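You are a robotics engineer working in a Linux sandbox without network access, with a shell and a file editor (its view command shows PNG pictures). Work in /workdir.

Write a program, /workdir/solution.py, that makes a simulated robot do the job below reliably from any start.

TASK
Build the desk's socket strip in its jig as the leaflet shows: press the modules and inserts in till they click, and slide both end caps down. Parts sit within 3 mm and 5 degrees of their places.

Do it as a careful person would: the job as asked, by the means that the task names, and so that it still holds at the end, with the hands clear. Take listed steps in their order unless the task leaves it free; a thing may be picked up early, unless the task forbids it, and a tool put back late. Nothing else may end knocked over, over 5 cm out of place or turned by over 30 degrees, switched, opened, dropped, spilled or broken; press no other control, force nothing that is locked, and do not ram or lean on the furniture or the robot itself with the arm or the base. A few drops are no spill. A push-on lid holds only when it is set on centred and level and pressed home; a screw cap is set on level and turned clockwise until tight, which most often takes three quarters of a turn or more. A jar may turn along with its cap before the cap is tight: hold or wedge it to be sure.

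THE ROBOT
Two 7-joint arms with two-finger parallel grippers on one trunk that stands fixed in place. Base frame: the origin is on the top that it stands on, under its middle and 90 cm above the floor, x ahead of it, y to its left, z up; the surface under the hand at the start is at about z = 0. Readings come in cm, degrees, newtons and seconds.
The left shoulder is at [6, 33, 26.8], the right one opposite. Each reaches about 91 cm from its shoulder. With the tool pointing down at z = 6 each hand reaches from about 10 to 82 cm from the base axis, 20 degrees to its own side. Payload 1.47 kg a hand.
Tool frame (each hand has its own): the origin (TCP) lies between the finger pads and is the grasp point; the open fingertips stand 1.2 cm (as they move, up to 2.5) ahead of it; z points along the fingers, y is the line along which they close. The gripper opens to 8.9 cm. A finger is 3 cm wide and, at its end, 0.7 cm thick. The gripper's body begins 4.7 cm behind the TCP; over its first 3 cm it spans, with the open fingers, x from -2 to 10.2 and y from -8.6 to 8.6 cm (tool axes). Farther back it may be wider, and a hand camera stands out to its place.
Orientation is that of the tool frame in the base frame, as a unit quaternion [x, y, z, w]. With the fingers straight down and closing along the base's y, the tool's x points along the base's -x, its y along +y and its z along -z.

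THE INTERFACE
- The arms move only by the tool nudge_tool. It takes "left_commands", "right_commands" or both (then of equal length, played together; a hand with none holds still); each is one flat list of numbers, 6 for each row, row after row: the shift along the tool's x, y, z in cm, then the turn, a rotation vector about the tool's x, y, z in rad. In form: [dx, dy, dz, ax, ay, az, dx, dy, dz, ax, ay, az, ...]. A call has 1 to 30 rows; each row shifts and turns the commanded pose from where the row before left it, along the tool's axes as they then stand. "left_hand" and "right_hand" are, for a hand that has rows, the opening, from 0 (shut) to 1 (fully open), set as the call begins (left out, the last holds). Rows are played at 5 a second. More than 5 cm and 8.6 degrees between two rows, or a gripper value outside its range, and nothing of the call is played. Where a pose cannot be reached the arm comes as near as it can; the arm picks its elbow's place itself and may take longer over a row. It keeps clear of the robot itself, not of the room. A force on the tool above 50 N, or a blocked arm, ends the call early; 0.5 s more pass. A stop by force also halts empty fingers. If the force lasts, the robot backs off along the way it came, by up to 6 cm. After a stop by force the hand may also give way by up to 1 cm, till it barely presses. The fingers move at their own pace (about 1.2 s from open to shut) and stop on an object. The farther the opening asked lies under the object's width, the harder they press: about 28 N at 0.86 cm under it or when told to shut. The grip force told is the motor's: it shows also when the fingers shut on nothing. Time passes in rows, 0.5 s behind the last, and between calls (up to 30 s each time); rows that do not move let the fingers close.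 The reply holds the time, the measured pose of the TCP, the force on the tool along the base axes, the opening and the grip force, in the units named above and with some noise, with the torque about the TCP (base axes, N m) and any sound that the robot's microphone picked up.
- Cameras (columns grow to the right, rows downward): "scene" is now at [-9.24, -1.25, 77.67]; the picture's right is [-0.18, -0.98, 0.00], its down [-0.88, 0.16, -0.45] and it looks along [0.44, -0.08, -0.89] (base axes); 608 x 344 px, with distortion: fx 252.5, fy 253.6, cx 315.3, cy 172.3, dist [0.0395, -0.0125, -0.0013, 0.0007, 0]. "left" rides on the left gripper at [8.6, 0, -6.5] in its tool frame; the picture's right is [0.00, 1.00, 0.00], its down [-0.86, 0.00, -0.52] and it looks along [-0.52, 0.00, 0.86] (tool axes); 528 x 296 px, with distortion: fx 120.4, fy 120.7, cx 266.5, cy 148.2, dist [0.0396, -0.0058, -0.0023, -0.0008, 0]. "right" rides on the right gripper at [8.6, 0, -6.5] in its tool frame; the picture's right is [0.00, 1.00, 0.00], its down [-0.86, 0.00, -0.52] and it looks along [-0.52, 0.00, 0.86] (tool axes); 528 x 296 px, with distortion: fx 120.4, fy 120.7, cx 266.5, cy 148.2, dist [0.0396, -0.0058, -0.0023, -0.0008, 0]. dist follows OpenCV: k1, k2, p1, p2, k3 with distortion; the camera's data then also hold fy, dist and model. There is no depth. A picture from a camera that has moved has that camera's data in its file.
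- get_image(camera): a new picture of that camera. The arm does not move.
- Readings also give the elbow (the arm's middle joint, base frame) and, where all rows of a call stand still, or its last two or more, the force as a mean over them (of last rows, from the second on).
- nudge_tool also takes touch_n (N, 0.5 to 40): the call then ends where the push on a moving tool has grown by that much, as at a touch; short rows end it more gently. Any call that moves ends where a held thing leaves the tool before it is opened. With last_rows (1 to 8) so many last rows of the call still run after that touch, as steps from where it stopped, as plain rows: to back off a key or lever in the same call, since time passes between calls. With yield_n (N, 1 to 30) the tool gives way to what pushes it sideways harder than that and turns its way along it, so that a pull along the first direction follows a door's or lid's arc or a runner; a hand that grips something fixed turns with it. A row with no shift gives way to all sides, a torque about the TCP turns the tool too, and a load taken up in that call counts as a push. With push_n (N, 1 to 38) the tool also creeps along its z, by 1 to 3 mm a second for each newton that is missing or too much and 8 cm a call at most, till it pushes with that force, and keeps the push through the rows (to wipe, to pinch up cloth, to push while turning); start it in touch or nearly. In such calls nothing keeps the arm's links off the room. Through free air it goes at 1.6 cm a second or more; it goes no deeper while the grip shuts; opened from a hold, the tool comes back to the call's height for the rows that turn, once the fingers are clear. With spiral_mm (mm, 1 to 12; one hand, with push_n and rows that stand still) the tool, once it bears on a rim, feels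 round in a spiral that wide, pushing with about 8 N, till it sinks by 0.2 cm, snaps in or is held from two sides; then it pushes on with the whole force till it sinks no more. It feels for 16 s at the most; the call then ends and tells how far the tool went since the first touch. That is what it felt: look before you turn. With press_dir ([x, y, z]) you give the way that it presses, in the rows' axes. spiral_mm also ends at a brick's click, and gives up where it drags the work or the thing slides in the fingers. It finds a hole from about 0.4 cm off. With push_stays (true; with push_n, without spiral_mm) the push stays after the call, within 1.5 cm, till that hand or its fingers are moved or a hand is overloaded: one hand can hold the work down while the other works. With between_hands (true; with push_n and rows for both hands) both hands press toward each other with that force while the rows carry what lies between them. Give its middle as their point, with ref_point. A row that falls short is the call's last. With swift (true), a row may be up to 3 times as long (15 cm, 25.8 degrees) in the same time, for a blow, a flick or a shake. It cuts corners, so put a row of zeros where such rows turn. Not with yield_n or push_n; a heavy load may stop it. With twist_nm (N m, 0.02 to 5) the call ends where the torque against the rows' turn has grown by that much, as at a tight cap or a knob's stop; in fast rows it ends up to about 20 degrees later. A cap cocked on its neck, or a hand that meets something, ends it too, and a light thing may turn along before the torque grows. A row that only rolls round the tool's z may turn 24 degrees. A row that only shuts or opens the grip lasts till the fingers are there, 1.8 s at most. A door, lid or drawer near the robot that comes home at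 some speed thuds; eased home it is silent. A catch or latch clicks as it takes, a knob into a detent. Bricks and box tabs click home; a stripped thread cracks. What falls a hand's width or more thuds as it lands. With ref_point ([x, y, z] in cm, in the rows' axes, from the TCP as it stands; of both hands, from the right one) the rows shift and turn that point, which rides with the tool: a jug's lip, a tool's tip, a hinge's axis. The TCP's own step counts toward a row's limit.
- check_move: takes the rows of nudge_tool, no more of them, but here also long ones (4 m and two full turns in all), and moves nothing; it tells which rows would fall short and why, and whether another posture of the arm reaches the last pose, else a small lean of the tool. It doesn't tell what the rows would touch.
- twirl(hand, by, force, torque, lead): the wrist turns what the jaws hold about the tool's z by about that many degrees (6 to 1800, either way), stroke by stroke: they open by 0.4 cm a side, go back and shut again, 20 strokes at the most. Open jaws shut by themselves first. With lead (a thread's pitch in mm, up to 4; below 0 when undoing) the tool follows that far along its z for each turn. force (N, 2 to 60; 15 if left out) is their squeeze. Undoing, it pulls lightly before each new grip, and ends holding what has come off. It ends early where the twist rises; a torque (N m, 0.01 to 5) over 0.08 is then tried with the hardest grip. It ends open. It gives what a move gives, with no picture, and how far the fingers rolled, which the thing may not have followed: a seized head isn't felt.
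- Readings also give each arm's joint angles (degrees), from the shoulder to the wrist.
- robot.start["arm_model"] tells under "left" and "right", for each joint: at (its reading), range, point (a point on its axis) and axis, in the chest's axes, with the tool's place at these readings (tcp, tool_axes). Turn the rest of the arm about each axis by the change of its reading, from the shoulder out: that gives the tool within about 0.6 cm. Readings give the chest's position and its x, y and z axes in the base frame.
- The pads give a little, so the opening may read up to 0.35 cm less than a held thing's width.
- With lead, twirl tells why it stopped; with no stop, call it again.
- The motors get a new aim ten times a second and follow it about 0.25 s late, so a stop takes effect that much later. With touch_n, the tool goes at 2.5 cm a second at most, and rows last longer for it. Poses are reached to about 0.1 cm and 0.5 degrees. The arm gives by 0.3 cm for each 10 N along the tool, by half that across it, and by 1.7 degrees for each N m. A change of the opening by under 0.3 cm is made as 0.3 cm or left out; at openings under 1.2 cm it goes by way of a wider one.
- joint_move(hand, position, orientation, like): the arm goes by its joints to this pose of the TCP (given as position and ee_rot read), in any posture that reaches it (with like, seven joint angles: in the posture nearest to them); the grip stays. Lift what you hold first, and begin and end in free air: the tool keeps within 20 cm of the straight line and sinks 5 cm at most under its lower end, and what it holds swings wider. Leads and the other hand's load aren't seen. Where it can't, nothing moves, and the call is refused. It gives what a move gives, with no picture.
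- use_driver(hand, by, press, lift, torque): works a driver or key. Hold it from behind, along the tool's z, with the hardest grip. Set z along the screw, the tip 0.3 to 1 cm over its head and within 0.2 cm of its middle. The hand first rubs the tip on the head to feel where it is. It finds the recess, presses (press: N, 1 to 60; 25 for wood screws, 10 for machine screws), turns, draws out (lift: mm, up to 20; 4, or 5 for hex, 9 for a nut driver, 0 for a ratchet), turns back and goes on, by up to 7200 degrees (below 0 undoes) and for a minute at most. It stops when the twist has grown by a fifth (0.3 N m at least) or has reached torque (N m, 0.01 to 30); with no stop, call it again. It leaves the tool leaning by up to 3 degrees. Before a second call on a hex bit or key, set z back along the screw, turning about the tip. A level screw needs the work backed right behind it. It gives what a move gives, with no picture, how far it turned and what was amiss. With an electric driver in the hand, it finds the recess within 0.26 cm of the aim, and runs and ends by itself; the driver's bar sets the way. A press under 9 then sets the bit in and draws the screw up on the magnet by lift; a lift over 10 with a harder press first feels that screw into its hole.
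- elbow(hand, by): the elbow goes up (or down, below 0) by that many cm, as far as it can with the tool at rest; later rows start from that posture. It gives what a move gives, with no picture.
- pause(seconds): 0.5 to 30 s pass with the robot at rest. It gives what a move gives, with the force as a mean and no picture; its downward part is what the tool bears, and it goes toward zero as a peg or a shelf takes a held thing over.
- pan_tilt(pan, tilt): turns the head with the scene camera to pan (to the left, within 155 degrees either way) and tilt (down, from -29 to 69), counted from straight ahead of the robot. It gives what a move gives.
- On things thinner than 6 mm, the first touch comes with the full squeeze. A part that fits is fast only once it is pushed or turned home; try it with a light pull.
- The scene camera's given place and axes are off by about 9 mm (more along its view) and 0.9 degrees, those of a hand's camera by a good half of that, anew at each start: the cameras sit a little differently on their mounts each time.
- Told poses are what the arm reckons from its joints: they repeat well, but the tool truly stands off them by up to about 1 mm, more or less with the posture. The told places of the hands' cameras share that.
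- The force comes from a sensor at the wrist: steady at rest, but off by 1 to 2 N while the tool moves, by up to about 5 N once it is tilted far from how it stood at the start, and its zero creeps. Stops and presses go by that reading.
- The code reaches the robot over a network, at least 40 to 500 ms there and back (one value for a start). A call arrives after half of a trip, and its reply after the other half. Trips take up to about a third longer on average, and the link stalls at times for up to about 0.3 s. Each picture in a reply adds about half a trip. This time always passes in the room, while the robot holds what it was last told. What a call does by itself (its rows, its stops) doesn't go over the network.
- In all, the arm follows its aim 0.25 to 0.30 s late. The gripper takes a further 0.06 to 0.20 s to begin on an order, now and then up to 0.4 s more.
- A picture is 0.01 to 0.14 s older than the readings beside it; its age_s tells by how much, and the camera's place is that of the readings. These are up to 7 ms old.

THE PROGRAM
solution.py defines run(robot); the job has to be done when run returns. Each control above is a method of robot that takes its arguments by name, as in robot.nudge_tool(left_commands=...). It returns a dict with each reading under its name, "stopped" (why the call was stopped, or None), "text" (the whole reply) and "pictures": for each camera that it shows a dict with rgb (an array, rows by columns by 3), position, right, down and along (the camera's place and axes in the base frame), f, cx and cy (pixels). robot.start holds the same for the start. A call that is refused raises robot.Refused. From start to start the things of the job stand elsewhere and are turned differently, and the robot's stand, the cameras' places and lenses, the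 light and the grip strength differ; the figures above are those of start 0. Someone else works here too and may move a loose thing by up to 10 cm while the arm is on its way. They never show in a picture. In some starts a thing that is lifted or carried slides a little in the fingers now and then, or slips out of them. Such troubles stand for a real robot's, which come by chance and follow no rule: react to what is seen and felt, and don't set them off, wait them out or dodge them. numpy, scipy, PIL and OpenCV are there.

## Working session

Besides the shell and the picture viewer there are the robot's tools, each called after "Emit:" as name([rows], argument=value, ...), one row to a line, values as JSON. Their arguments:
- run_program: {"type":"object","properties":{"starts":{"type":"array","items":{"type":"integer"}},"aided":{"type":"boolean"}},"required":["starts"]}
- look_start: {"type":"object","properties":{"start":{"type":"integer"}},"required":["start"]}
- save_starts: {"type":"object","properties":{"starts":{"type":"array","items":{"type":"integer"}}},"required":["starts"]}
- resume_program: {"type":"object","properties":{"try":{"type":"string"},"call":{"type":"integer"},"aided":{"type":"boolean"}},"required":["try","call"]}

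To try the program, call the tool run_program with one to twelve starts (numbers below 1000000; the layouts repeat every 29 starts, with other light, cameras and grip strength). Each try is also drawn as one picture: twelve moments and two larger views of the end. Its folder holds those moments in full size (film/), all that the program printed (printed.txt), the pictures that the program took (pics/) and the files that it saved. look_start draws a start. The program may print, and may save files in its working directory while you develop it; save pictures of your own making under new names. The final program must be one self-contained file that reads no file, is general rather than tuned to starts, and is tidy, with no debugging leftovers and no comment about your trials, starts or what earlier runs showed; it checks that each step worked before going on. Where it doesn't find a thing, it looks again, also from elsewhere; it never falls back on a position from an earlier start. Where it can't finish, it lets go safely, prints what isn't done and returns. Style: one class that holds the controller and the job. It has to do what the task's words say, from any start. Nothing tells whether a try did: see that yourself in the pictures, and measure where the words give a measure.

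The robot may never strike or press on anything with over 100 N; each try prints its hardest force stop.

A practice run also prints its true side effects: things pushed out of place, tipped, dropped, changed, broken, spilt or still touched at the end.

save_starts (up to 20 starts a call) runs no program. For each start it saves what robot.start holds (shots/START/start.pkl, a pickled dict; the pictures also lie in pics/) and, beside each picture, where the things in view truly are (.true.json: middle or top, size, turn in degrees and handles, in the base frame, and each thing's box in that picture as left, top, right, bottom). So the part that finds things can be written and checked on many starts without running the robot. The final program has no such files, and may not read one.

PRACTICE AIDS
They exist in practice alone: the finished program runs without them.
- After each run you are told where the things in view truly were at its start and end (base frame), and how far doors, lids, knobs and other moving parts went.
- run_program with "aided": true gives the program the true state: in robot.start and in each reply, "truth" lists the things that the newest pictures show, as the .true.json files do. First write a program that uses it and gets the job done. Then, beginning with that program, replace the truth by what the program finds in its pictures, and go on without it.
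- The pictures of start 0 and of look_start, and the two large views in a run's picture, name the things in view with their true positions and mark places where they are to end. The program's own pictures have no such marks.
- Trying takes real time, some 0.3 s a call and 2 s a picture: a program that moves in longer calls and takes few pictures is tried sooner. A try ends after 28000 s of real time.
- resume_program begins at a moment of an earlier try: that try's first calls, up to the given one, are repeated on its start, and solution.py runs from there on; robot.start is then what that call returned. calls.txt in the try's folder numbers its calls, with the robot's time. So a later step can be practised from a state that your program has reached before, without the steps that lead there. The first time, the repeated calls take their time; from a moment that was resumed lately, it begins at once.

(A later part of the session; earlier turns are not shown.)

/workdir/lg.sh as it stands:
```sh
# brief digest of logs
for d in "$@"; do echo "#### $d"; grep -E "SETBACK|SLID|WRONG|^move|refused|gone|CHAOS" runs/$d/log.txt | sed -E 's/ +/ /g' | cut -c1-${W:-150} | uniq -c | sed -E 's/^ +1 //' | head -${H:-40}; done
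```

Emit:
run_program(starts=[116,117,120,122,123,124,125,126,127,129,130,131], aided=true)

```text
start 116: the program ran to its end; ended at 778 s after 446 calls; force stops 0; side effects: none; picture: runs/012_start116/film.png
truly, at the start (base frame, cm): channel end cap middle [21.5, 23.2, 3.1], turned 90.0 degrees; channel end cap middle [38.8, -23.4, 3.1], turned -128.0 degrees; switch module middle [28.6, -14.7, 3.1], turned 165.0 degrees; fuse module middle [41.4, 5.7, 3.1], turned 7.0 degrees; white mains module middle [39.7, 14.5, 2.9], turned 127.0 degrees; white mains module middle [30.7, -1.0, 2.9], turned 63.0 degrees; red mains module middle [30.0, 16.8, 2.9], turned -132.0 degrees; charging module middle [42.0, -11.8, 2.9], turned 94.0 degrees; network module middle [22.1, -32.0, 2.7], turned -143.0 degrees; network insert middle [23.3, 18.7, 2.0], turned -135.0 degrees; network insert middle [36.4, -3.1, 2.0], turned 179.0 degrees; socket strip leaflet middle [56.9, -4.8, 13.3], turned -90.0 degrees; spray bottle trigger middle [64.9, 36.7, 22.5], turned to -0.0 degrees (shut 0.0, open 20.0); green assembly board middle [28.5, 0.0, 1.1], turned -90.0 degrees; spray bottle middle [64.2, 40.3, 13.5], turned 101.0 degrees; sponge middle [38.0, 46.0, 1.6]
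truly, at the end (base frame, cm): channel end cap middle [21.5, 13.8, 3.1], turned 90.0 degrees; channel end cap middle [21.4, -13.8, 3.1], turned -90.0 degrees; switch module middle [21.5, 11.3, 3.5], turned -90.0 degrees; fuse module middle [21.5, 9.0, 3.5], turned -90.0 degrees; white mains module middle [21.5, 1.2, 3.3], turned 90.0 degrees; white mains module middle [21.5, 5.7, 3.3], turned 90.0 degrees; red mains module middle [21.5, -3.3, 3.3], turned -90.0 degrees; charging module middle [21.5, -6.7, 3.3], turned 90.0 degrees; network module middle [21.5, -10.1, 3.3], turned 91.0 degrees; network insert middle [21.5, -9.0, 5.1], turned 91.0 degrees; sponge middle [38.0, 46.0, 1.6]
truly, parts that move: spray bottle trigger turns from 0 (shut) to 20 (open) degrees: -0 at the start, -0 to -0 on the way, -0 at the end; left desk cable flap turns from 0 (shut) to 105 (open) degrees: -0 at the start, -0 to -0 on the way, -0 at the end
The socket strip is built.
real 993 cpu 30

start 117: the program ran to its end; ended at 812 s after 400 calls; force stops 0; side effects: none; picture: runs/012_start117/film.png
truly, at the start (base frame, cm): channel end cap middle [21.7, 31.7, 3.1], turned -41.0 degrees; channel end cap middle [16.3, -12.9, 3.1], turned -13.0 degrees; switch module middle [40.9, -9.6, 3.1], turned -43.0 degrees; fuse module middle [30.6, 17.2, 3.1], turned -50.0 degrees; white mains module middle [39.4, 22.3, 2.9], turned 124.0 degrees; white mains module middle [31.9, -12.5, 2.9], turned 81.0 degrees; red mains module middle [30.8, 26.1, 2.9], turned -116.0 degrees; charging module middle [24.2, -12.5, 2.9], turned -4.0 degrees; network module middle [25.9, -26.9, 2.7], turned -98.0 degrees; network insert middle [43.4, 12.5, 1.2], turned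 -5.0 degrees; network insert middle [29.8, -1.7, 2.0], turned 10.0 degrees; spray bottle trigger middle [62.5, 35.8, 22.5], turned to -0.0 degrees (shut 0.0, open 20.0); socket strip leaflet middle [57.5, 0.8, 13.3], turned -90.0 degrees; spray bottle middle [60.5, 38.9, 13.5], turned 124.0 degrees; green assembly board middle [28.5, 5.0, 1.1], turned -90.0 degrees; socket strip channel middle [21.5, 5.0, 2.6], turned -90.0 degrees
truly, at the end (base frame, cm): channel end cap middle [21.5, 18.7, 3.1], turned 90.0 degrees; channel end cap middle [21.5, -8.8, 3.1], turned -90.0 degrees; switch module middle [21.5, 16.2, 3.5], turned 90.0 degrees; fuse module middle [21.5, 14.0, 3.5], turned -90.0 degrees; white mains module middle [21.5, 10.6, 3.3], turned 90.0 degrees; white mains module middle [21.5, 6.1, 3.3], turned 90.0 degrees; red mains module middle [21.5, 1.6, 3.3], turned -90.0 degrees; charging module middle [21.5, -1.8, 3.3], turned -90.0 degrees; network module middle [21.5, -5.2, 3.3], turned -90.0 degrees; network insert middle [21.5, -6.3, 5.1], turned 90.0 degrees; network insert middle [21.5, -4.1, 5.1], turned -90.0 degrees; sponge middle [38.0, 51.0, 1.6]
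truly, parts that move: spray bottle trigger turns from 0 (shut) to 20 (open) degrees: -0 at the start, -0 to -0 on the way, -0 at the end; left desk cable flap turns from 0 (shut) to 105 (open) degrees: -0 at the start, -0 to -0 on the way, -0 at the end
The socket strip is built.
real 963 cpu 27

start 120: the program ran to its end; ended at 581 s after 381 calls; force stops 0; side effects: none; picture: runs/012_start120/film.png
truly, at the start (base frame, cm): channel end cap middle [23.3, 8.3, 3.1], turned -86.0 degrees; channel end cap middle [22.9, -30.3, 3.1], turned 149.0 degrees; switch module middle [34.4, -23.7, 3.1], turned 165.0 degrees; fuse module middle [30.1, 7.5, 3.1], turned 129.0 degrees; white mains module middle [41.6, 3.5, 2.9], turned 37.0 degrees; white mains module middle [41.6, -27.7, 2.9], turned -7.0 degrees; red mains module middle [44.9, 14.8, 2.9], turned 158.0 degrees; charging module middle [34.7, -4.0, 2.9], turned 157.0 degrees; network module middle [35.6, -38.7, 2.9], turned 82.0 degrees; network insert middle [46.5, -3.2, 2.0], turned -177.0 degrees; network insert middle [27.7, -26.4, 2.0], turned 170.0 degrees; socket strip leaflet middle [62.6, -6.2, 13.3], turned -90.0 degrees; spray bottle trigger middle [69.5, 23.4, 22.5], turned to -0.0 degrees (shut 0.0, open 20.0); spray bottle middle [69.8, 27.1, 13.5], turned 85.0 degrees; green assembly board middle [33.5, -10.0, 1.1], turned -90.0 degrees; blue microfibre cloth middle [60.9, -60.0, 0.9], its own corners [[67.8, -50.8, 0.3], [66.8, -53.4, 2.5], [66.9, -53.8, 2.8], [67.8, -51.0, 0.1]], 14% lying open
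truly, at the end (base frame, cm): channel end cap middle [26.4, 3.8, 3.1], turned 90.0 degrees; channel end cap middle [26.5, -23.8, 3.1], turned -90.0 degrees; switch module middle [26.5, 1.3, 3.5], turned 90.0 degrees; fuse module middle [26.5, -1.0, 3.5], turned -90.0 degrees; white mains module middle [26.5, -4.3, 3.3], turned 90.0 degrees; white mains module middle [26.5, -8.8, 3.3], turned 90.0 degrees; red mains module middle [26.5, -13.3, 3.3], turned 90.0 degrees; charging module middle [26.5, -16.7, 3.3], turned 90.0 degrees; network module middle [26.5, -20.1, 3.3], turned 90.0 degrees; network insert middle [26.5, -21.2, 5.1], turned -90.0 degrees; network insert middle [26.5, -19.0, 5.1], turned -90.0 degrees
truly, parts that move: spray bottle trigger turns from 0 (shut) to 20 (open) degrees: -0 at the start, -0 to -0 on the way, -0 at the end; left desk cable flap turns from 0 (shut) to 105 (open) degrees: -0 at the start, -0 to -0 on the way, -0 at the end
The socket strip is built.
real 771 cpu 26

start 122: the program ran to its end; ended at 730 s after 410 calls; force stops 0; side effects: none; picture: runs/012_start122/film.png
truly, at the start (base frame, cm): channel end cap middle [19.3, 31.4, 3.1], turned -22.0 degrees; channel end cap middle [41.4, -17.1, 3.1], turned -98.0 degrees; switch module middle [26.7, -7.6, 3.1], turned -153.0 degrees; fuse module middle [35.2, 24.9, 3.1], turned 147.0 degrees; white mains module middle [29.1, 25.7, 2.9], turned 177.0 degrees; white mains module middle [38.3, -0.2, 2.9], turned 115.0 degrees; red mains module middle [31.3, 12.5, 2.9], turned -97.0 degrees; charging module middle [42.2, 28.9, 2.9], turned 148.0 degrees; network module middle [30.7, -20.5, 2.9], turned 126.0 degrees; network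 insert middle [42.0, 21.8, 2.0], turned 179.0 degrees; network insert middle [32.8, 3.8, 2.0], turned -18.0 degrees; spray bottle trigger middle [70.5, 44.5, 22.5], turned to -0.0 degrees (shut 0.0, open 20.0); spray bottle middle [68.0, 47.2, 13.5], turned 132.0 degrees; sponge middle [38.0, 56.0, 1.6]; socket strip leaflet middle [57.8, 16.3, 13.3], turned -96.0 degrees; left desk cable flap middle [74.0, -14.8, 0.1], turned to -0.0 degrees (shut 0.0, open 105.0)
truly, at the end (base frame, cm): channel end cap middle [21.5, 23.8, 3.1], turned 90.0 degrees; channel end cap middle [21.5, -3.8, 3.1], turned -90.0 degrees; switch module middle [21.5, 21.3, 3.5], turned -90.0 degrees; fuse module middle [21.5, 19.0, 3.5], turned 89.0 degrees; white mains module middle [21.5, 15.7, 3.3], turned -90.0 degrees; white mains module middle [21.5, 11.2, 3.3], turned 90.0 degrees; red mains module middle [21.5, 6.7, 3.3], turned -90.0 degrees; charging module middle [21.5, 3.3, 3.3], turned 90.0 degrees; network module middle [21.5, -0.1, 3.3], turned 91.0 degrees; network insert middle [21.5, -1.2, 5.1], turned -89.0 degrees; network insert middle [21.5, 1.0, 5.1], turned -89.0 degrees
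truly, parts that move: spray bottle trigger turns from 0 (shut) to 20 (open) degrees: -0 at the start, -0 to -0 on the way, -0 at the end; left desk cable flap turns from 0 (shut) to 105 (open) degrees: -0 at the start, -0 to -0 on the way, -0 at the end
The socket strip is built.
real 936 cpu 28

start 123: the program ran to its end; ended at 630 s after 381 calls; force stops 0; side effects: none; picture: runs/012_start123/film.png
truly, at the start (base frame, cm): channel end cap middle [33.1, 32.3, 3.1], turned 113.0 degrees; channel end cap middle [30.1, -25.4, 3.1], turned 135.0 degrees; switch module middle [23.1, -11.8, 3.1], turned -97.0 degrees; fuse module middle [39.7, 6.3, 3.1], turned 113.0 degrees; white mains module middle [39.7, 25.4, 2.9], turned -35.0 degrees; white mains module middle [30.3, -0.2, 2.9], turned -114.0 degrees; red mains module middle [32.9, 8.5, 2.9], turned -94.0 degrees; charging module middle [27.8, 23.6, 2.9], turned 72.0 degrees; network module middle [41.6, -22.6, 2.9], turned -51.0 degrees; network insert middle [39.8, 16.3, 2.0], turned 75.0 degrees; network insert middle [40.7, -10.9, 2.0], turned -153.0 degrees; socket strip leaflet middle [54.9, 4.2, 13.3], turned -92.0 degrees; green assembly board middle [28.5, 5.0, 1.1], turned -90.0 degrees; spray bottle trigger middle [63.4, 38.7, 22.5], turned to -0.0 degrees (shut 0.0, open 20.0); socket strip channel middle [21.5, 5.0, 2.6], turned -90.0 degrees; left desk cable flap middle [74.0, -19.8, 0.1], turned to -0.0 degrees (shut 0.0, open 105.0)
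truly, at the end (base frame, cm): channel end cap middle [21.5, 18.7, 3.1], turned 90.0 degrees; channel end cap middle [21.5, -8.8, 3.1], turned -90.0 degrees; switch module middle [21.5, 16.2, 3.5], turned 90.0 degrees; fuse module middle [21.5, 14.0, 3.5], turned 90.0 degrees; white mains module middle [21.5, 6.1, 3.3], turned -90.0 degrees; white mains module middle [21.5, 10.6, 3.3], turned -90.0 degrees; red mains module middle [21.5, 1.6, 3.3], turned -90.0 degrees; charging module middle [21.5, -1.8, 3.3], turned -90.0 degrees; network module middle [21.5, -5.2, 3.3], turned -90.0 degrees; network insert middle [21.5, -6.3, 5.1], turned 90.0 degrees; network insert middle [21.5, -4.1, 5.1], turned -89.0 degrees; sponge middle [38.0, 51.0, 1.6]
truly, parts that move: spray bottle trigger turns from 0 (shut) to 20 (open) degrees: -0 at the start, -0 to -0 on the way, -0 at the end; left desk cable flap turns from 0 (shut) to 105 (open) degrees: -0 at the start, -0 to -0 on the way, -0 at the end
The socket strip is built.
real 840 cpu 26

start 124: the program ran to its end; ended at 686 s after 425 calls; force stops 0; side effects: none; picture: runs/012_start124/film.png
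truly, at the start (base frame, cm): channel end cap middle [41.5, 25.3, 3.1], turned 103.0 degrees; channel end cap middle [31.0, -30.3, 3.1], turned -19.0 degrees; switch module middle [34.5, -22.0, 3.1], turned -90.0 degrees; fuse module middle [34.8, 3.8, 3.1], turned -16.0 degrees; white mains module middle [40.0, 10.5, 2.9], turned -90.0 degrees; white mains module middle [40.8, -12.8, 2.9], turned -166.0 degrees; red mains module middle [36.5, 19.0, 2.9], turned -90.0 degrees; charging module middle [33.0, -2.9, 2.9], turned 173.0 degrees; network module middle [18.1, -27.3, 2.6], turned 80.0 degrees; network insert middle [45.5, 7.7, 2.0], turned -92.0 degrees; network insert middle [47.2, -6.3, 2.0], turned 140.0 degrees; spray bottle trigger middle [67.5, 30.9, 22.5], turned to -0.0 degrees (shut 0.0, open 20.0); socket strip leaflet middle [62.9, -5.0, 13.3], turned -94.0 degrees; green assembly board middle [33.5, -5.0, 1.1], turned -90.0 degrees; socket strip channel middle [26.5, -5.0, 2.6], turned -90.0 degrees; sponge middle [43.0, 41.0, 1.6]
truly, at the end (base frame, cm): channel end cap middle [26.5, 8.7, 3.1], turned 90.0 degrees; channel end cap middle [26.4, -18.9, 3.1], turned -90.0 degrees; switch module middle [26.5, 6.2, 3.5], turned -90.0 degrees; fuse module middle [26.5, 3.9, 3.5], turned -90.0 degrees; white mains module middle [26.5, 0.6, 3.3], turned -90.0 degrees; white mains module middle [26.5, -3.9, 3.3], turned 90.0 degrees; red mains module middle [26.5, -8.4, 3.3], turned -90.0 degrees; charging module middle [26.5, -11.8, 3.3], turned 90.0 degrees; network module middle [26.5, -15.2, 3.3], turned 90.0 degrees; network insert middle [26.5, -16.3, 5.1], turned -90.0 degrees; network insert middle [26.4, -14.1, 5.1], turned 90.0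 degrees; sponge middle [43.0, 41.0, 1.6]
truly, parts that move: spray bottle trigger turns from 0 (shut) to 20 (open) degrees: -0 at the start, -0 to -0 on the way, -0 at the end; left desk cable flap turns from 0 (shut) to 105 (open) degrees: -0 at the start, -0 to -0 on the way, -0 at the end
The socket strip is built.
real 872 cpu 30

start 125: the program ran to its end; ended at 608 s after 402 calls; force stops 0; side effects: none; picture: runs/012_start125/film.png
truly, at the start (base frame, cm): channel end cap middle [46.5, 25.6, 3.1], turned -163.0 degrees; channel end cap middle [36.0, -29.7, 3.1], turned -57.0 degrees; switch module middle [34.5, -22.0, 3.1], turned -90.0 degrees; fuse module middle [33.3, -0.6, 3.1], turned -9.0 degrees; white mains module middle [36.7, 17.0, 2.9], turned 144.0 degrees; white mains module middle [37.4, -14.0, 2.9], turned -18.0 degrees; red mains module middle [28.7, 14.9, 2.9], turned 49.0 degrees; charging module middle [44.4, -18.2, 2.9], turned -26.0 degrees; network module middle [20.8, -34.4, 2.9], turned 91.0 degrees; network insert middle [40.3, 6.0, 2.0], turned 21.0 degrees; network insert middle [43.9, -23.8, 2.0], turned -15.0 degrees; socket strip leaflet middle [61.0, 2.4, 13.3], turned -93.0 degrees; green assembly board middle [33.5, -5.0, 1.1], turned -90.0 degrees; socket strip channel middle [26.5, -5.0, 2.6], turned -90.0 degrees; spray bottle trigger middle [71.8, 30.8, 22.5], turned to -0.0 degrees (shut 0.0, open 20.0); spray bottle middle [70.0, 33.9, 13.5], turned 120.0 degrees
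truly, at the end (base frame, cm): channel end cap middle [26.5, 8.7, 3.1], turned 90.0 degrees; channel end cap middle [26.5, -18.8, 3.1], turned -90.0 degrees; switch module middle [26.5, 6.2, 3.5], turned -90.0 degrees; fuse module middle [26.5, 4.0, 3.5], turned -90.0 degrees; white mains module middle [26.5, -3.9, 3.3], turned 90.0 degrees; white mains module middle [26.5, 0.6, 3.3], turned -90.0 degrees; red mains module middle [26.5, -8.4, 3.3], turned -90.0 degrees; charging module middle [26.5, -11.8, 3.3], turned -91.0 degrees; network module middle [26.5, -15.2, 3.3], turned 90.0 degrees; network insert middle [26.5, -16.3, 5.1], turned -90.0 degrees; network insert middle [26.5, -14.1, 5.1], turned -90.0 degrees; sponge middle [43.0, 41.0, 1.6]
truly, parts that move: spray bottle trigger turns from 0 (shut) to 20 (open) degrees: -0 at the start, -0 to -0 on the way, -0 at the end; left desk cable flap turns from 0 (shut) to 105 (open) degrees: -0 at the start, -0 to -0 on the way, -0 at the end
The socket strip is built.
real 764 cpu 28

start 126: the program ran to its end; ended at 758 s after 502 calls; force stops 0; side effects: none; picture: runs/012_start126/film.png
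truly, at the start (base frame, cm): channel end cap middle [15.1, 12.7, 1.4], turned -85.0 degrees; channel end cap middle [45.1, -23.2, 3.1], turned -69.0 degrees; switch module middle [34.5, -12.0, 3.1], turned -90.0 degrees; fuse module middle [35.9, 21.9, 3.1], turned 36.0 degrees; white mains module middle [44.5, 20.9, 2.9], turned -113.0 degrees; white mains module middle [40.1, -6.8, 2.9], turned -173.0 degrees; red mains module middle [36.5, 29.0, 2.9], turned -90.0 degrees; charging module middle [46.6, -2.6, 2.9], turned 150.0 degrees; network module middle [18.2, -24.2, 2.6], turned 80.0 degrees; network insert middle [31.1, 29.3, 2.0], turned -92.0 degrees; network insert middle [42.5, -12.0, 2.0], turned -90.0 degrees; socket strip leaflet middle [62.5, -6.4, 13.3], turned -92.0 degrees; spray bottle trigger middle [69.4, 41.5, 22.5], turned to -0.0 degrees (shut 0.0, open 20.0); green assembly board middle [33.5, 5.0, 1.1], turned -90.0 degrees; socket strip channel middle [26.5, 5.0, 2.6], turned -90.0 degrees; sponge middle [43.0, 51.0, 1.6]
truly, at the end (base frame, cm): channel end cap middle [26.5, -8.8, 3.1], turned -90.0 degrees; channel end cap middle [26.5, 18.8, 3.1], turned 90.0 degrees; switch module middle [26.6, 16.3, 3.5], turned -90.0 degrees; fuse module middle [26.6, 14.0, 3.5], turned 90.0 degrees; white mains module middle [26.6, 10.7, 3.3], turned -90.0 degrees; white mains module middle [26.5, 6.2, 3.3], turned -90.0 degrees; red mains module middle [26.5, 1.7, 3.3], turned -90.0 degrees; charging module middle [26.5, -1.7, 3.3], turned 90.0 degrees; network module middle [26.5, -5.1, 3.3], turned 90.0 degrees; network insert middle [26.5, -6.2, 5.1], turned -90.0 degrees; network insert middle [26.5, -4.0, 5.1], turned -90.0 degrees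; sponge middle [43.0, 51.0, 1.6]
truly, parts that move: spray bottle trigger turns from 0 (shut) to 20 (open) degrees: -0 at the start, -0 to -0 on the way, -0 at the end; left desk cable flap turns from 0 (shut) to 105 (open) degrees: -0 at the start, -0 to -0 on the way, -0 at the end
The socket strip is built.
real 934 cpu 35

start 127: the program ran to its end; ended at 603 s after 390 calls; force stops 0; side effects: none; picture: runs/012_start127/film.png
truly, at the start (base frame, cm): channel end cap middle [17.8, 24.1, 3.1], turned -160.0 degrees; channel end cap middle [16.0, -20.0, 3.1], turned -147.0 degrees; switch module middle [31.9, -17.2, 3.1], turned 36.0 degrees; fuse module middle [39.0, 5.3, 3.1], turned -59.0 degrees; white mains module middle [38.6, 19.6, 2.9], turned 1.0 degrees; white mains module middle [38.2, -9.1, 2.9], turned 161.0 degrees; red mains module middle [26.0, 21.0, 2.9], turned -147.0 degrees; charging module middle [40.9, -1.7, 2.9], turned 106.0 degrees; network module middle [19.1, -27.3, 2.9], turned 65.0 degrees; network insert middle [29.0, 11.5, 2.0], turned 156.0 degrees; network insert middle [41.3, -17.0, 2.0], turned -114.0 degrees; socket strip leaflet middle [58.7, 2.7, 13.3], turned -96.0 degrees; spray bottle trigger middle [62.3, 29.8, 22.5], turned to -0.0 degrees (shut 0.0, open 20.0); green assembly board middle [28.5, 0.0, 1.1], turned -90.0 degrees; socket strip channel middle [21.5, 0.0, 2.6], turned -90.0 degrees; spray bottle middle [62.4, 33.4, 13.5], turned 88.0 degrees
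truly, at the end (base frame, cm): channel end cap middle [21.5, 13.8, 3.1], turned 90.0 degrees; channel end cap middle [21.5, -13.8, 3.1], turned -90.0 degrees; switch module middle [21.5, 11.2, 3.5], turned 90.0 degrees; fuse module middle [21.5, 9.0, 3.5], turned -90.0 degrees; white mains module middle [21.5, 5.6, 3.3], turned 90.0 degrees; white mains module middle [21.5, 1.1, 3.3], turned -90.0 degrees; red mains module middle [21.5, -3.4, 3.3], turned -90.0 degrees; charging module middle [21.5, -6.8, 3.3], turned 90.0 degrees; network module middle [21.5, -10.1, 3.3], turned -90.0 degrees; network insert middle [21.5, -11.2, 5.1], turned 90.0 degrees; network insert middle [21.5, -9.0, 5.1], turned -90.0 degrees; sponge middle [38.0, 46.0, 1.6]
truly, parts that move: spray bottle trigger turns from 0 (shut) to 20 (open) degrees: -0 at the start, -0 to -0 on the way, -0 at the end; left desk cable flap turns from 0 (shut) to 105 (open) degrees: -0 at the start, -0 to -0 on the way, -0 at the end
The socket strip is built.
real 773 cpu 25

start 129: the program ran to its end; ended at 869 s after 490 calls; force stops 0; side effects: none; picture: runs/012_start129/film.png
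truly, at the start (base frame, cm): channel end cap middle [14.5, 25.5, 3.1], turned -71.0 degrees; channel end cap middle [19.9, -26.9, 3.1], turned -23.0 degrees; switch module middle [29.5, -17.0, 3.1], turned -90.0 degrees; fuse module middle [33.1, 5.9, 3.1], turned 172.0 degrees; white mains module middle [30.5, 14.0, 2.9], turned 51.0 degrees; white mains module middle [36.7, -5.4, 2.9], turned 39.0 degrees; red mains module middle [40.2, 18.0, 2.9], turned -35.0 degrees; charging module middle [42.0, 10.0, 2.9], turned -166.0 degrees; network module middle [27.6, -24.5, 2.9], turned 38.0 degrees; network insert middle [37.0, 6.3, 2.0], turned 70.0 degrees; network insert middle [35.1, -16.7, 2.0], turned 44.0 degrees; socket strip leaflet middle [57.5, 2.0, 13.3], turned -93.0 degrees; spray bottle trigger middle [70.2, 28.9, 22.5], turned to -0.0 degrees (shut 0.0, open 20.0); green assembly board middle [28.5, 0.0, 1.1], turned -90.0 degrees; spray bottle middle [67.4, 31.2, 13.5], turned 141.0 degrees; socket strip channel middle [21.5, 0.0, 2.6], turned -90.0 degrees
truly, at the end (base frame, cm): channel end cap middle [21.5, 13.7, 3.1], turned 90.0 degrees; channel end cap middle [21.4, -13.9, 3.1], turned -91.0 degrees; switch module middle [21.6, 11.2, 3.5], turned 89.0 degrees; fuse module middle [21.5, 9.0, 3.5], turned -90.0 degrees; white mains module middle [21.5, 5.6, 3.3], turned 90.0 degrees; white mains module middle [21.5, 1.1, 3.3], turned 90.0 degrees; red mains module middle [21.5, -3.4, 3.3], turned -90.0 degrees; charging module middle [21.5, -6.8, 3.3], turned -90.0 degrees; network module middle [21.5, -10.2, 3.3], turned -90.0 degrees; network insert middle [21.4, -11.3, 5.1], turned 90.0 degrees; network insert middle [21.5, -9.1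, 5.1], turned 89.0 degrees; sponge middle [38.0, 46.0, 1.6]
truly, parts that move: spray bottle trigger turns from 0 (shut) to 20 (open) degrees: -0 at the start, -0 to -0 on the way, -0 at the end; left desk cable flap turns from 0 (shut) to 105 (open) degrees: -0 at the start, -0 to -0 on the way, -0 at the end
The socket strip is built.
real 971 cpu 33

start 130: the program ran to its end; ended at 624 s after 409 calls; force stops 0; side effects: none; picture: runs/012_start130/film.png
truly, at the start (base frame, cm): channel end cap middle [25.5, 34.4, 1.3], turned -106.0 degrees; channel end cap middle [15.0, -11.3, 3.1], turned 0.0 degrees; switch module middle [28.5, -6.5, 3.1], turned 156.0 degrees; fuse module middle [40.1, 7.0, 3.1], turned -53.0 degrees; white mains module middle [40.7, 18.0, 2.9], turned -159.0 degrees; white mains module middle [37.4, -7.4, 2.9], turned -173.0 degrees; red mains module middle [30.5, 22.6, 2.9], turned 108.0 degrees; charging module middle [42.1, 1.4, 2.9], turned 75.0 degrees; network module middle [39.5, -28.1, 2.9], turned 114.0 degrees; network insert middle [31.8, 15.9, 2.0], turned 105.0 degrees; network insert middle [40.0, -14.4, 2.0], turned -123.0 degrees; spray bottle trigger middle [62.4, 32.5, 22.5], turned to -0.0 degrees (shut 0.0, open 20.0); spray bottle middle [61.7, 36.1, 13.5], turned 100.0 degrees; socket strip leaflet middle [58.0, 1.8, 13.3], turned -93.0 degrees; sponge middle [38.0, 46.0, 1.6]; green assembly board middle [28.5, 0.0, 1.1], turned -90.0 degrees
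truly, at the end (base frame, cm): channel end cap middle [21.5, -13.8, 3.1], turned -90.0 degrees; channel end cap middle [21.4, 13.7, 3.1], turned 90.0 degrees; switch module middle [21.5, 11.2, 3.5], turned -90.0 degrees; fuse module middle [21.5, 9.0, 3.5], turned -90.0 degrees; white mains module middle [21.5, 1.1, 3.3], turned -90.0 degrees; white mains module middle [21.5, 5.6, 3.3], turned -90.0 degrees; red mains module middle [21.5, -3.4, 3.3], turned 90.0 degrees; charging module middle [21.5, -6.8, 3.3], turned 90.0 degrees; network module middle [21.5, -10.2, 3.3], turned 91.0 degrees; network insert middle [21.5, -11.3, 5.1], turned 90.0 degrees; network insert middle [21.5, -9.1, 5.1], turned -89.0 degrees; sponge middle [38.0, 46.0, 1.6]
truly, parts that move: spray bottle trigger turns from 0 (shut) to 20 (open) degrees: -0 at the start, -0 to -0 on the way, -0 at the end; left desk cable flap turns from 0 (shut) to 105 (open) degrees: -0 at the start, -0 to -0 on the way, -0 at the end
The socket strip is built.
real 769 cpu 27

start 131: the program ran to its end; ended at 640 s after 399 calls; force stops 0; side effects: none; picture: runs/012_start131/film.png
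truly, at the start (base frame, cm): channel end cap middle [27.1, 8.9, 3.1], turned -10.0 degrees; channel end cap middle [22.1, -31.4, 3.1], turned 151.0 degrees; switch module middle [45.3, -28.0, 3.1], turned 9.0 degrees; fuse module middle [39.6, -9.2, 3.1], turned 15.0 degrees; white mains module middle [46.7, 0.0, 2.9], turned -178.0 degrees; white mains module middle [35.3, -23.6, 2.9], turned -73.0 degrees; red mains module middle [35.1, 8.5, 2.9], turned 11.0 degrees; charging module middle [44.7, 9.4, 2.9], turned -170.0 degrees; network module middle [46.8, -37.3, 2.9], turned -164.0 degrees; network insert middle [35.0, 1.6, 2.0], turned 76.0 degrees; network insert middle [46.0, -19.4, 2.0], turned -171.0 degrees; spray bottle trigger middle [66.8, 25.1, 22.5], turned to -0.0 degrees (shut 0.0, open 20.0); socket strip leaflet middle [62.5, -8.1, 13.3], turned -88.0 degrees; green assembly board middle [33.5, -10.0, 1.1], turned -90.0 degrees; socket strip channel middle [26.5, -10.0, 2.6], turned -90.0 degrees; blue microfibre cloth middle [60.9, -60.0, 0.9], its own corners [[67.8, -50.8, 0.3], [66.8, -53.4, 2.5], [66.9, -53.8, 2.8], [67.8, -50.9, 0.1]], 14% lying open
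truly, at the end (base frame, cm): channel end cap middle [26.4, 3.8, 3.1], turned 90.0 degrees; channel end cap middle [26.5, -23.7, 3.1], turned -90.0 degrees; switch module middle [26.5, 1.3, 3.5], turned -90.0 degrees; fuse module middle [26.5, -1.0, 3.5], turned -90.0 degrees; white mains module middle [26.5, -4.3, 3.3], turned 90.0 degrees; white mains module middle [26.5, -8.8, 3.3], turned -90.0 degrees; red mains module middle [26.5, -13.3, 3.3], turned -90.0 degrees; charging module middle [26.5, -16.7, 3.3], turned 90.0 degrees; network module middle [26.5, -20.1, 3.3], turned -90.0 degrees; network insert middle [26.5, -21.2, 5.1], turned 90.0 degrees; network insert middle [26.5, -19.0, 5.1], turned -89.0 degrees
truly, parts that move: spray bottle trigger turns from 0 (shut) to 20 (open) degrees: -0 at the start, -0 to -0 on the way, -0 at the end; left desk cable flap turns from 0 (shut) to 105 (open) degrees: -0 at the start, -0 to -0 on the way, -0 at the end
The socket strip is built.
real 822 cpu 27
```

```bash
cd /workdir && cp solution.py good/v2_debug.py; W=130 H=14 bash lg.sh $(cd runs; ls -d 012_*); for d in runs/012_*; do echo $d $(grep -c -E "heard.*(snap|click)" $d/log.txt) $(grep -E "heard" $d/log.txt | grep -v -E "snap|click" | sed -E "s/.*\['heard/heard/" | sort | uniq -c | tr '\n' ' '); done; ls runs/012_start116
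```

```text
#### 012_start116
SLID [ 0.35 -14.32]
truth fuse module [21.59 8.6 6.27] yaw 89.8 lean 14 [ 0.01 0.3 -0.47] 90.00 0 WRONG
SETBACK the fuse module has slid too far in the fingers
truth fuse module [ 31.56 -16.1 10.46] yaw 119.6 lean 0 [-0.16 0.3 -0.36] 120.00 14 WRONG
SLID [-0.4 0. ]
gone? network insert 0.00 4.31
SETBACK a part has been moved
refused [21.59 23.13 10.45] 8.69 0.12
#### 012_start117
gone? switch module 0.58 19.88
refused [21.51 18.81 13.17] 12.63 131.32
refused [21.51 18.81 13.17] 5.67 0.38
#### 012_start120
refused [ 26.47 -23.55 13.18] 8.04 119.86
refused [ 26.86 -19.57 17.18] 13.18 119.86
#### 012_start122
move end cap [19.25 31.44 3.16] yaw -22.3 lean 0 g/a 4.1 su 0.98 sh 0.87 right axis 1 cost 2.1/0.0 tip [-0.55 -0. -1.68] z [-0.42 
refused [17.35 25.73 11.88] 6.75 179.94
refused [17.35 25.73 11.88] 5.66 0.12
#### 012_start123
#### 012_start124
move network module [ 17.93 -27.24 2.67] yaw 80.1 lean 14 g/a 3.8 su 0.96 sh 0.78 right axis 1 cost 4.6/0.0 tip [-1.31 -0. -1.03] 
SETBACK the fingers did not get around the network module
move network module [ 17.95 -27.26 2.62] yaw 80.1 lean 14 g/a 3.8 su 0.96 sh 0.78 left axis 0 cost 5.1/0.0 tip [ 0. 1.41 -0.36] z 
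#### 012_start125
move network module [ 20.83 -34.47 2.98] yaw 91.0 lean 0 g/a 3.5 su 0.89 sh 0.88 right axis 0 cost 2.6/0.0 tip [-0. 0.55 -1.68] z 
#### 012_start126
gone? network insert 0.65 3.96
move network module [ 17.98 -24.15 2.66] yaw 80.8 lean 14 g/a 4.1 su 0.97 sh 0.77 left axis 0 cost 3.1/0.0 tip [ 0. 0.92 -1.42] z 
refused [ 22.08 -24.45 12.08] 7.32 33.00
refused [ 22.08 -24.45 12.08] 5.67 0.24
refused [ 18.08 -24.46 11.08] 4.29 0.12
SETBACK the arm was held up
move network module [ 17.98 -24.15 2.66] yaw 80.8 lean 14 g/a 4.1 su 0.97 sh 0.77 left axis 1 cost 3.4/0.0 tip [-0.92 0. -1.42] z 
refused [ 15.84 -23.18 11.59] 5.70 0.16
SETBACK the arm was held up
move network module [ 17.98 -24.15 2.66] yaw 80.8 lean 14 g/a 4.1 su 0.97 sh 0.77 left axis 0 cost 3.3/0.0 tip [-0. 0.92 -1.42] z 
refused [ 18.33 -26.56 16.08] 6.98 120.05
refused [ 17.17 -30.39 12.08] 16.96 0.24
move end cap [15. 12.69 1.49] yaw 169.9 lean 91 g/a 3.7 su 0.97 sh 0.89 right axis 1 cost 1.5/0.0 tip [ 0.77 -0. 0.23] z [ 0.98 -0
move end cap [ 31.5 -17.06 2.29] yaw 159.8 lean 90 g/a 3.9 su 0.94 sh 0.91 left axis 1 cost 3.8/0.0 tip [ 0.31 -0. -1.25] z [ 0.91
#### 012_start127
refused [22.61 25.94 11.88] 8.74 25.02
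refused [22.61 25.94 11.88] 5.68 0.25
refused [ 19.54 -24.95 11.72] 5.64 0.16
#### 012_start129
gone? switch module 0.69 19.40
gone? network insert 0.69 5.66
gone? network module 0.01 31.66
SETBACK a part has been moved
move end cap [14.39 25.54 3.15] yaw -70.9 lean 0 g/a 3.9 su 0.97 sh 0.82 left axis 0 cost 4.1/0.0 tip [ 0. -0.92 -1.42] z [ 0. -0.
SETBACK the fingers did not get around the end cap
move end cap [14.37 25.56 3.12] yaw -71.7 lean 0 g/a 3.9 su 0.97 sh 0.82 right axis 0 cost 4.5/0.0 tip [-0. -0.92 -1.42] z [-0. -0
refused [15.17 25.83 11.02] 6.11 0.27
SETBACK the arm was held up
move end cap [14.37 25.56 3.12] yaw -71.7 lean 0 g/a 3.9 su 0.97 sh 0.82 right axis 0 cost 4.4/0.0 tip [ 0. -0.92 -1.42] z [ 0. -0
refused [ 20.09 -26.88 10.72] 6.05 0.22
SETBACK the arm was held up
refused [ 20.09 -26.88 10.72] 6.93 0.26
SETBACK the arm was held up
#### 012_start130
move end cap [25.52 34.36 1.3 ] yaw -106.8 lean 85 g/a 4.0 su 0.98 sh 0.83 left axis 1 cost 4.2/0.0 tip [-0.54 0. -0.75] z [-0.91 
#### 012_start131
gone? switch module 0.61 20.08
refused [ 22.23 -31.47 10.72] 6.15 0.05
SETBACK the arm was held up
runs/012_start116 9
runs/012_start117 9
runs/012_start120 9
runs/012_start122 9
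runs/012_start123 9
runs/012_start124 9
runs/012_start125 9
runs/012_start126 9
runs/012_start127 9
runs/012_start129 9
runs/012_start130 9
runs/012_start131 9
calls.txt
film
film.png
log.txt
pics
pics.pkl
printed.txt
solution.py
start.pkl
states.pkl
```

View /workdir/runs/012_start116/film.png

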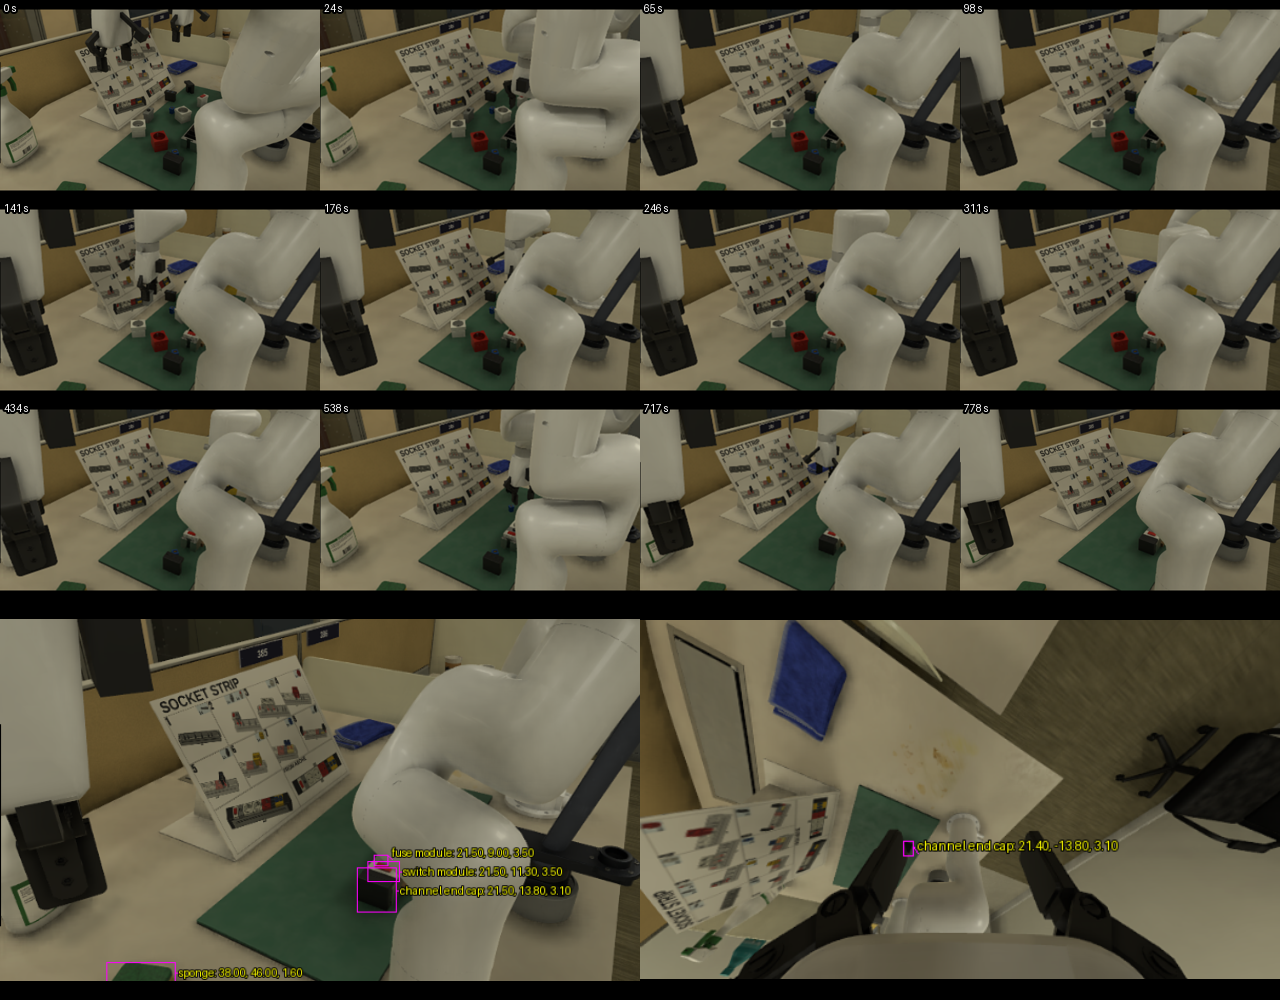

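```bash
cd /workdir && for s in 124 129 131; do echo "### $s"; grep -B4 -E "SETBACK the (arm|fingers)" runs/012_start$s/log.txt | sed -E 's/ +/ /g' | cut -c1-210; done
```

```text
### 124
approach 2 0.77 [ 0.02 -0.02 -0.05] 0.00 network module [ 17.95 -27.26 2.62] yaw 80.1 lean 14 g/a 3.8 su 0.96 sh 0.78
 .232 t360.0 nudge r [15.68, -26.64, 12.0] F[0.2, -0.6, 0.0] w5.43/0.1 {'right_hand': 0.62} 
 .233 t361.4 nudge r [15.99, -26.72, 10.7] F[0.0, -0.7, 0.0] w5.43/0.1 {'touch_n': 4} 
 .234 t368.0 nudge r [16.08, -26.7, 10.58] F[0.0, -0.6, -0.3] w5.43/0.0 {'touch_n': 4} 
SETBACK the fingers did not get around the network module
### 129
approach 2 0.86 [-0.02 0.02 -0.03] 0.81 end cap [14.37 25.56 3.12] yaw -71.7 lean 0 g/a 3.9 su 0.97 sh 0.82
 .334 t573.9 nudge l [15.2, 25.83, 12.04] F[0.9, 0.4, -0.3] w4.08/0.0 {'left_hand': 0.46} 
 .335 t575.9 nudge l [15.18, 25.82, 9.88] F[0.7, 0.7, -0.3] w4.08/0.0 {'touch_n': 4} 
 .336 t582.3 nudge l [15.19, 25.82, 9.78] F[0.9, 0.5, -0.2] w4.08/0.0 {'touch_n': 4} 
SETBACK the fingers did not get around the end cap
--
 .343 t595.8 joint r [17.03, 20.08, 11.97] F[1.2, 0.5, -0.9] w4.96/0.0 
 .344 pic 81
refused [15.17 25.83 11.02] 6.11 0.27
 .345 t598.7 nudge r [16.25, 22.48, 11.58] F[1.4, 0.3, -0.9] w4.96/0.1 {'touch_n': 6} 
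SETBACK the arm was held up
--
 .417 t725.8 joint l [22.36, -21.35, 11.66] F[0.2, 0.2, -0.4] w6.48/0.1 
 .418 pic 101
refused [ 20.09 -26.88 10.72] 6.05 0.22
 .419 t729.7 nudge l [20.6, -25.77, 10.91] F[0.4, 0.2, 0.1] w6.48/0.0 {'touch_n': 6} 
SETBACK the arm was held up
--
 .420 t734.4 joint l [26.39, -29.6, 11.7] F[0.4, 0.3, 0.0] w6.48/0.0 
 .421 pic 102
refused [ 20.09 -26.88 10.72] 6.93 0.26
 .422 t737.1 nudge l [24.11, -28.63, 11.39] F[0.5, 0.2, -0.1] w6.48/0.1 {'touch_n': 6} 
SETBACK the arm was held up
--
 .425 t743.1 joint l [21.98, -22.16, 12.1] F[0.2, 0.7, -0.2] w4.96/0.1 
 .426 pic 103
refused [ 20.11 -26.34 11.09] 4.69 0.19
 .427 t745.0 nudge l [21.84, -22.41, 11.97] F[0.4, 0.7, -0.5] w4.96/0.0 {'touch_n': 6} 
SETBACK the arm was held up
### 131
 .366 t587.3 joint l [25.19, -26.17, 11.73] F[0.1, 0.0, 0.4] w6.47/0.1 
 .367 pic 89
refused [ 22.23 -31.47 10.72] 6.15 0.05
 .368 t590.1 nudge l [23.27, -29.56, 11.03] F[-0.6, -0.1, 0.3] w6.47/0.0 {'touch_n': 6} 
SETBACK the arm was held up
```

```bash
cd /workdir && grep -B14 -A26 -E "SLID \[ *0.35" runs/012_start116/log.txt | sed -E 's/ +/ /g' | cut -c1-190
```

```text
 .77 t136.6 nudge r [40.96, 5.54, 5.58] F[0.2, -0.1, 0.5] w4.89/27.4 {'right_hand': 0.0} 
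 .78 pic 26
 .79 t140.8 nudge r [40.98, 5.55, 12.78] F[0.1, 0.0, -0.1] w4.89/27.2 {'touch_n': 18} 
 .80 t143.0 joint r [21.54, 8.39, 12.92] F[0.4, 0.4, 0.2] w4.89/27.8 
 .81 t144.6 nudge r [21.55, 8.4, 10.89] F[0.2, 0.3, 0.2] w4.89/26.7 {'touch_n': 5} 
 .82 pic 27
load 0.74 0.74 [0.05 0. ]
truth fuse module [21.55 8.92 8.54] yaw 90.3 lean 0 [ 0.05 -0.02 -0.04] 90.00 0 
strip 0.67 [21.59 -0.11 4.41]
 .83 t147.0 nudge r [21.61, 8.34, 10.38] F[0.2, 0.5, 0.1] w4.89/27.2 {'touch_n': 4} 
 .84 t149.0 nudge r [21.64, 8.39, 9.32] F[0.2, 0.3, 0.4] w4.89/27.0 {'touch_n': 4} 
 .85 t151.0 nudge r [21.59, 8.41, 8.23] F[-1.4, 2.5, 0.0] w4.89/27.0 {'touch_n': 4} stopped in row 6 (right hand): the force on the tool changed by as much as was asked; the 
 .86 pic 28
load 0.30 0.49 [ 0.35 -14.32]
SLID [ 0.35 -14.32]
truth fuse module [21.59 8.6 6.27] yaw 89.8 lean 14 [ 0.01 0.3 -0.47] 90.00 0 WRONG
entered 0.38 [-0. 0.18 0. ]
 .87 t154.2 nudge r [21.59, 8.42, 12.69] F[0.0, 0.3, -0.4] w4.89/27.4 {'touch_n': 18} 
SETBACK the fuse module has slid too far in the fingers
 .88 t155.2 nudge r [21.6, 8.42, 12.65] F[0.0, 0.3, -0.2] w4.89/27.7 {'right_hand': 0.0} 
 .89 t158.1 joint r [31.88, -16.67, 12.31] F[0.3, 0.2, 0.1] w4.89/27.3 
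 .90 pic 29
load 0.66 0.66 [-0.1 7.16]
truth fuse module [ 31.56 -16.1 10.46] yaw 119.6 lean 0 [-0.16 0.3 -0.36] 120.00 14 WRONG
 .91 t162.4 nudge r [31.89, -16.69, 5.54] F[0.1, -0.1, 0.1] w4.89/27.3 {'touch_n': 5} 
 .92 t163.8 nudge r [31.96, -16.65, 5.53] F[-0.1, 0.1, 0.5] w4.89/27.4 {'touch_n': 2.5} stopped in row 3 (right hand): the force on the tool changed by as much as was asked; the 
 .93 t165.3 nudge r [31.93, -16.65, 5.51] F[-0.1, 0.1, 0.4] w6.24/0.0 {'right_hand': 0.71} 
 .94 t166.7 nudge r [31.89, -16.69, 10.56] F[-0.1, 0.2, 0.0] w6.24/0.1 
===== fuse module call 94 cpu 11.89 missing {'fuse module': 1}
study [ 31.63 -16.08 3.68]
 .95 t168.6 nudge r [31.91, -16.69, 10.56] F[0.1, 0.2, -0.1] w8.83/0.1 {'right_hand': 1.0} 
 .96 t170.0 joint r [29.34, -15.24, 9.91] F[-0.3, 0.2, 0.2] w8.83/0.1 
 .97 pic 30
 .98 t172.8 joint r [31.69, -13.62, 9.83] F[-0.2, 0.4, 0.3] w8.83/0.1 
 .99 pic 31
 .100 t175.5 joint r [33.89, -15.39, 9.83] F[-0.1, 0.5, 0.3] w8.83/0.1 
 .101 pic 32
 .102 t178.3 joint r [33.03, -18.08, 9.9] F[-0.2, 0.2, 0.1] w8.83/0.1 
 .103 pic 33
 .104 t181.2 joint r [30.19, -18.0, 9.87] F[0.0, 0.1, 0.2] w8.83/0.1 
 .105 pic 34
```

```bash
cd /workdir && for s in 4 7 9 11 13; do echo "### $s"; tac runs/011_start$s/log.txt | sed '/CHAOS lies/q' | tac | grep -v -E "^  \.[0-9]+ t" | sed -E 's/ +/ /g' | awk '/pic/{if(!a)a=$1; z=$1; next} {if(a)print "pics",a,z; a=""; print}' | cut -c1-130 | head -14; done
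```

```text
### 4
CHAOS lies [26.5, -7.8, 4.7] 86.00 82
SETBACK the fuse module is not properly between the fingers
===== fuse module call 184 cpu 17.28 missing {'fuse module': 1}
study [25.55 -0.73 12.9 ]
pics .187 .195
[26.62 -7.47 5.9 ] 0.84 fuse module [26.51 -7.76 3.93] yaw 54.9 lean 100 g/a 0.5 su 0.69 sh 0.21
study [30.22 7.52 3.18]
pics .197 .223
[26.62 -7.47 5.9 ] 0.87 fuse module [26.84 -8.01 4.48] yaw 25.9 lean 71 g/a 1.4 su 0.88 sh 0.28
[27.12 -4.47 5.9 ] 0.35 fuse module [25.93 -6.91 3.53] yaw -89.6 lean 164 g/a 1.2 su 0.84 sh 0.29
pics .227 .243
[26.62 -7.47 5.9 ] 0.86 fuse module [26.25 -7.82 4.49] yaw 14.4 lean 97 g/a 1.7 su 0.92 sh 0.34
pics .247 .263
[26.62 -7.47 5.9 ] 0.87 fuse module [26.38 -7.8 4.72] yaw 27.8 lean 104 g/a 1.6 su 0.94 sh 0.40
### 7
CHAOS lies [21.2, -5.1, 4.6] -175.00 87
SETBACK the charging module is not properly between the fingers
===== charging module call 257 cpu 21.08 missing {'charging module': 1}
study [21.42 -1.91 12.94]
pics .260 .268
[20.59 -4.97 5.9 ] 0.74 charging module [20.93 -4.54 3.12] yaw 95.9 lean 13 g/a 0.4 su 0.83 sh 0.38
study [27.86 23.65 2.96]
pics .270 .296
[21.09 -4.97 5.9 ] 0.82 charging module [21.18 -4.28 2.84] yaw 78.6 lean 19 g/a 0.8 su 0.84 sh 0.36
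pics .300 .336
[21.09 -4.97 5.9 ] 0.81 charging module [21.06 -4.2 3.4 ] yaw -61.2 lean 73 g/a 0.6 su 0.81 sh 0.37
[22.09 -1.97 5.9 ] 0.32 charging module [20.92 -4.96 3.4 ] yaw -62.4 lean 10 g/a 0.6 su 0.84 sh 0.34
### 9
CHAOS lies [24.9, 1.5, 5.3] 11.00 93
SETBACK the fuse module is not properly between the fingers
===== fuse module call 153 cpu 15.52 missing {'fuse module': 1}
study [25.31 3.86 12.8 ]
pics .156 .164
[25.43 1.52 5.9 ] 0.85 fuse module [24.89 1.51 3.74] yaw -152.5 lean 91 g/a 1.1 su 0.81 sh 0.24
[25.94 4.52 5.9 ] 0.35 fuse module [24.32 1.16 4.97] yaw 70.1 lean 92 g/a 1.8 su 0.84 sh 0.21
[26.43 -1.48 5.9 ] 0.22 fuse module [24.69 1.06 4. ] yaw -25.3 lean 108 g/a 1.5 su 0.88 sh 0.32
study [33.23 -0.62 3.13]
pics .166 .174
[25.93 1.52 5.9 ] 0.87 fuse module [24.43 1.67 3.87] yaw -105.7 lean 109 g/a 1.3 su 0.78 sh 0.23
[23.93 -0.48 5.9 ] 0.15 fuse module [24.7 1.68 5.11] yaw -155.4 lean 92 g/a 2.1 su 0.91 sh 0.29
pics .176 .192
[25.93 1.52 5.9 ] 0.87 fuse module [24.66 2.75 3.67] yaw 108.5 lean 21 g/a 1.3 su 0.78 sh 0.28
### 11
CHAOS lies [21.7, 13.3, 6.7] 91.00 0
SETBACK the switch module is not properly between the fingers
===== switch module call 61 cpu 9.41 missing {'switch module': 1}
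study [21.67 13.12 12.93]
pics .64 .72
study [ 31.84 -17.25 3.24]
pics .74 .100
gone? end cap 0.63 12.15
[16. 21.51 1.5 ] 0.16 switch module [16.05 20.17 1.99] yaw 10.7 lean 81 g/a 0.8 su 0.71 sh 0.36
[ 53.93 -40.03 0.7 ] 0.23 switch module [ 54.51 -40.41 2.56] yaw 172.5 lean 93 g/a 0.1 su 0.08 sh 0.33
pics .103 .139
[ 53.96 -17.03 0.7 ] 0.44 white mains module [ 54.53 -18.28 3.55] yaw 165.6 lean 86 g/a 2.6 su 0.95 sh 0.37
[ 53.96 -17.03 0.7 ] 0.44 switch module [ 55.5 -17.18 3.13] yaw 157.2 lean 126 g/a 3.9 su 0.98 sh 0.31
### 13
CHAOS lies [23.6, 12.5, 6.7] 85.00 0
SETBACK the switch module is not properly between the fingers
===== switch module call 61 cpu 9.93 missing {'switch module': 1}
study [23.64 12.47 12.9 ]
pics .64 .72
study [ 29.56 -17.11 3.22]
pics .74 .100
[19.67 17.98 1.5 ] 0.39 switch module [21.61 15.08 3.99] yaw 47.7 lean 28 g/a 2.5 su 0.82 sh 0.40
[25.17 17.96 1.5 ] 0.36 switch module [24.13 15.64 3.22] yaw 78.2 lean 131 g/a 1.3 su 0.72 sh 0.24
[22.65 11.47 5.9 ] 0.76 switch module [23.96 14.26 3.59] yaw 37.3 lean 76 g/a 1.3 su 0.67 sh 0.26
[19.67 17.98 1.5 ] 0.39 switch module [21.22 14.89 3.9 ] yaw -7.7 lean 100 g/a 2.3 su 0.76 sh 0.36
[25.17 17.96 1.5 ] 0.36 switch module [23.59 14.87 3.78] yaw 38.0 lean 33 g/a 1.9 su 0.75 sh 0.28
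pics .104 .140
[21.17 17.97 1.5 ] 0.38 white mains module [22.84 14.03 5.19] yaw -1.5 lean 55 g/a 1.3 su 0.75 sh 0.41
```

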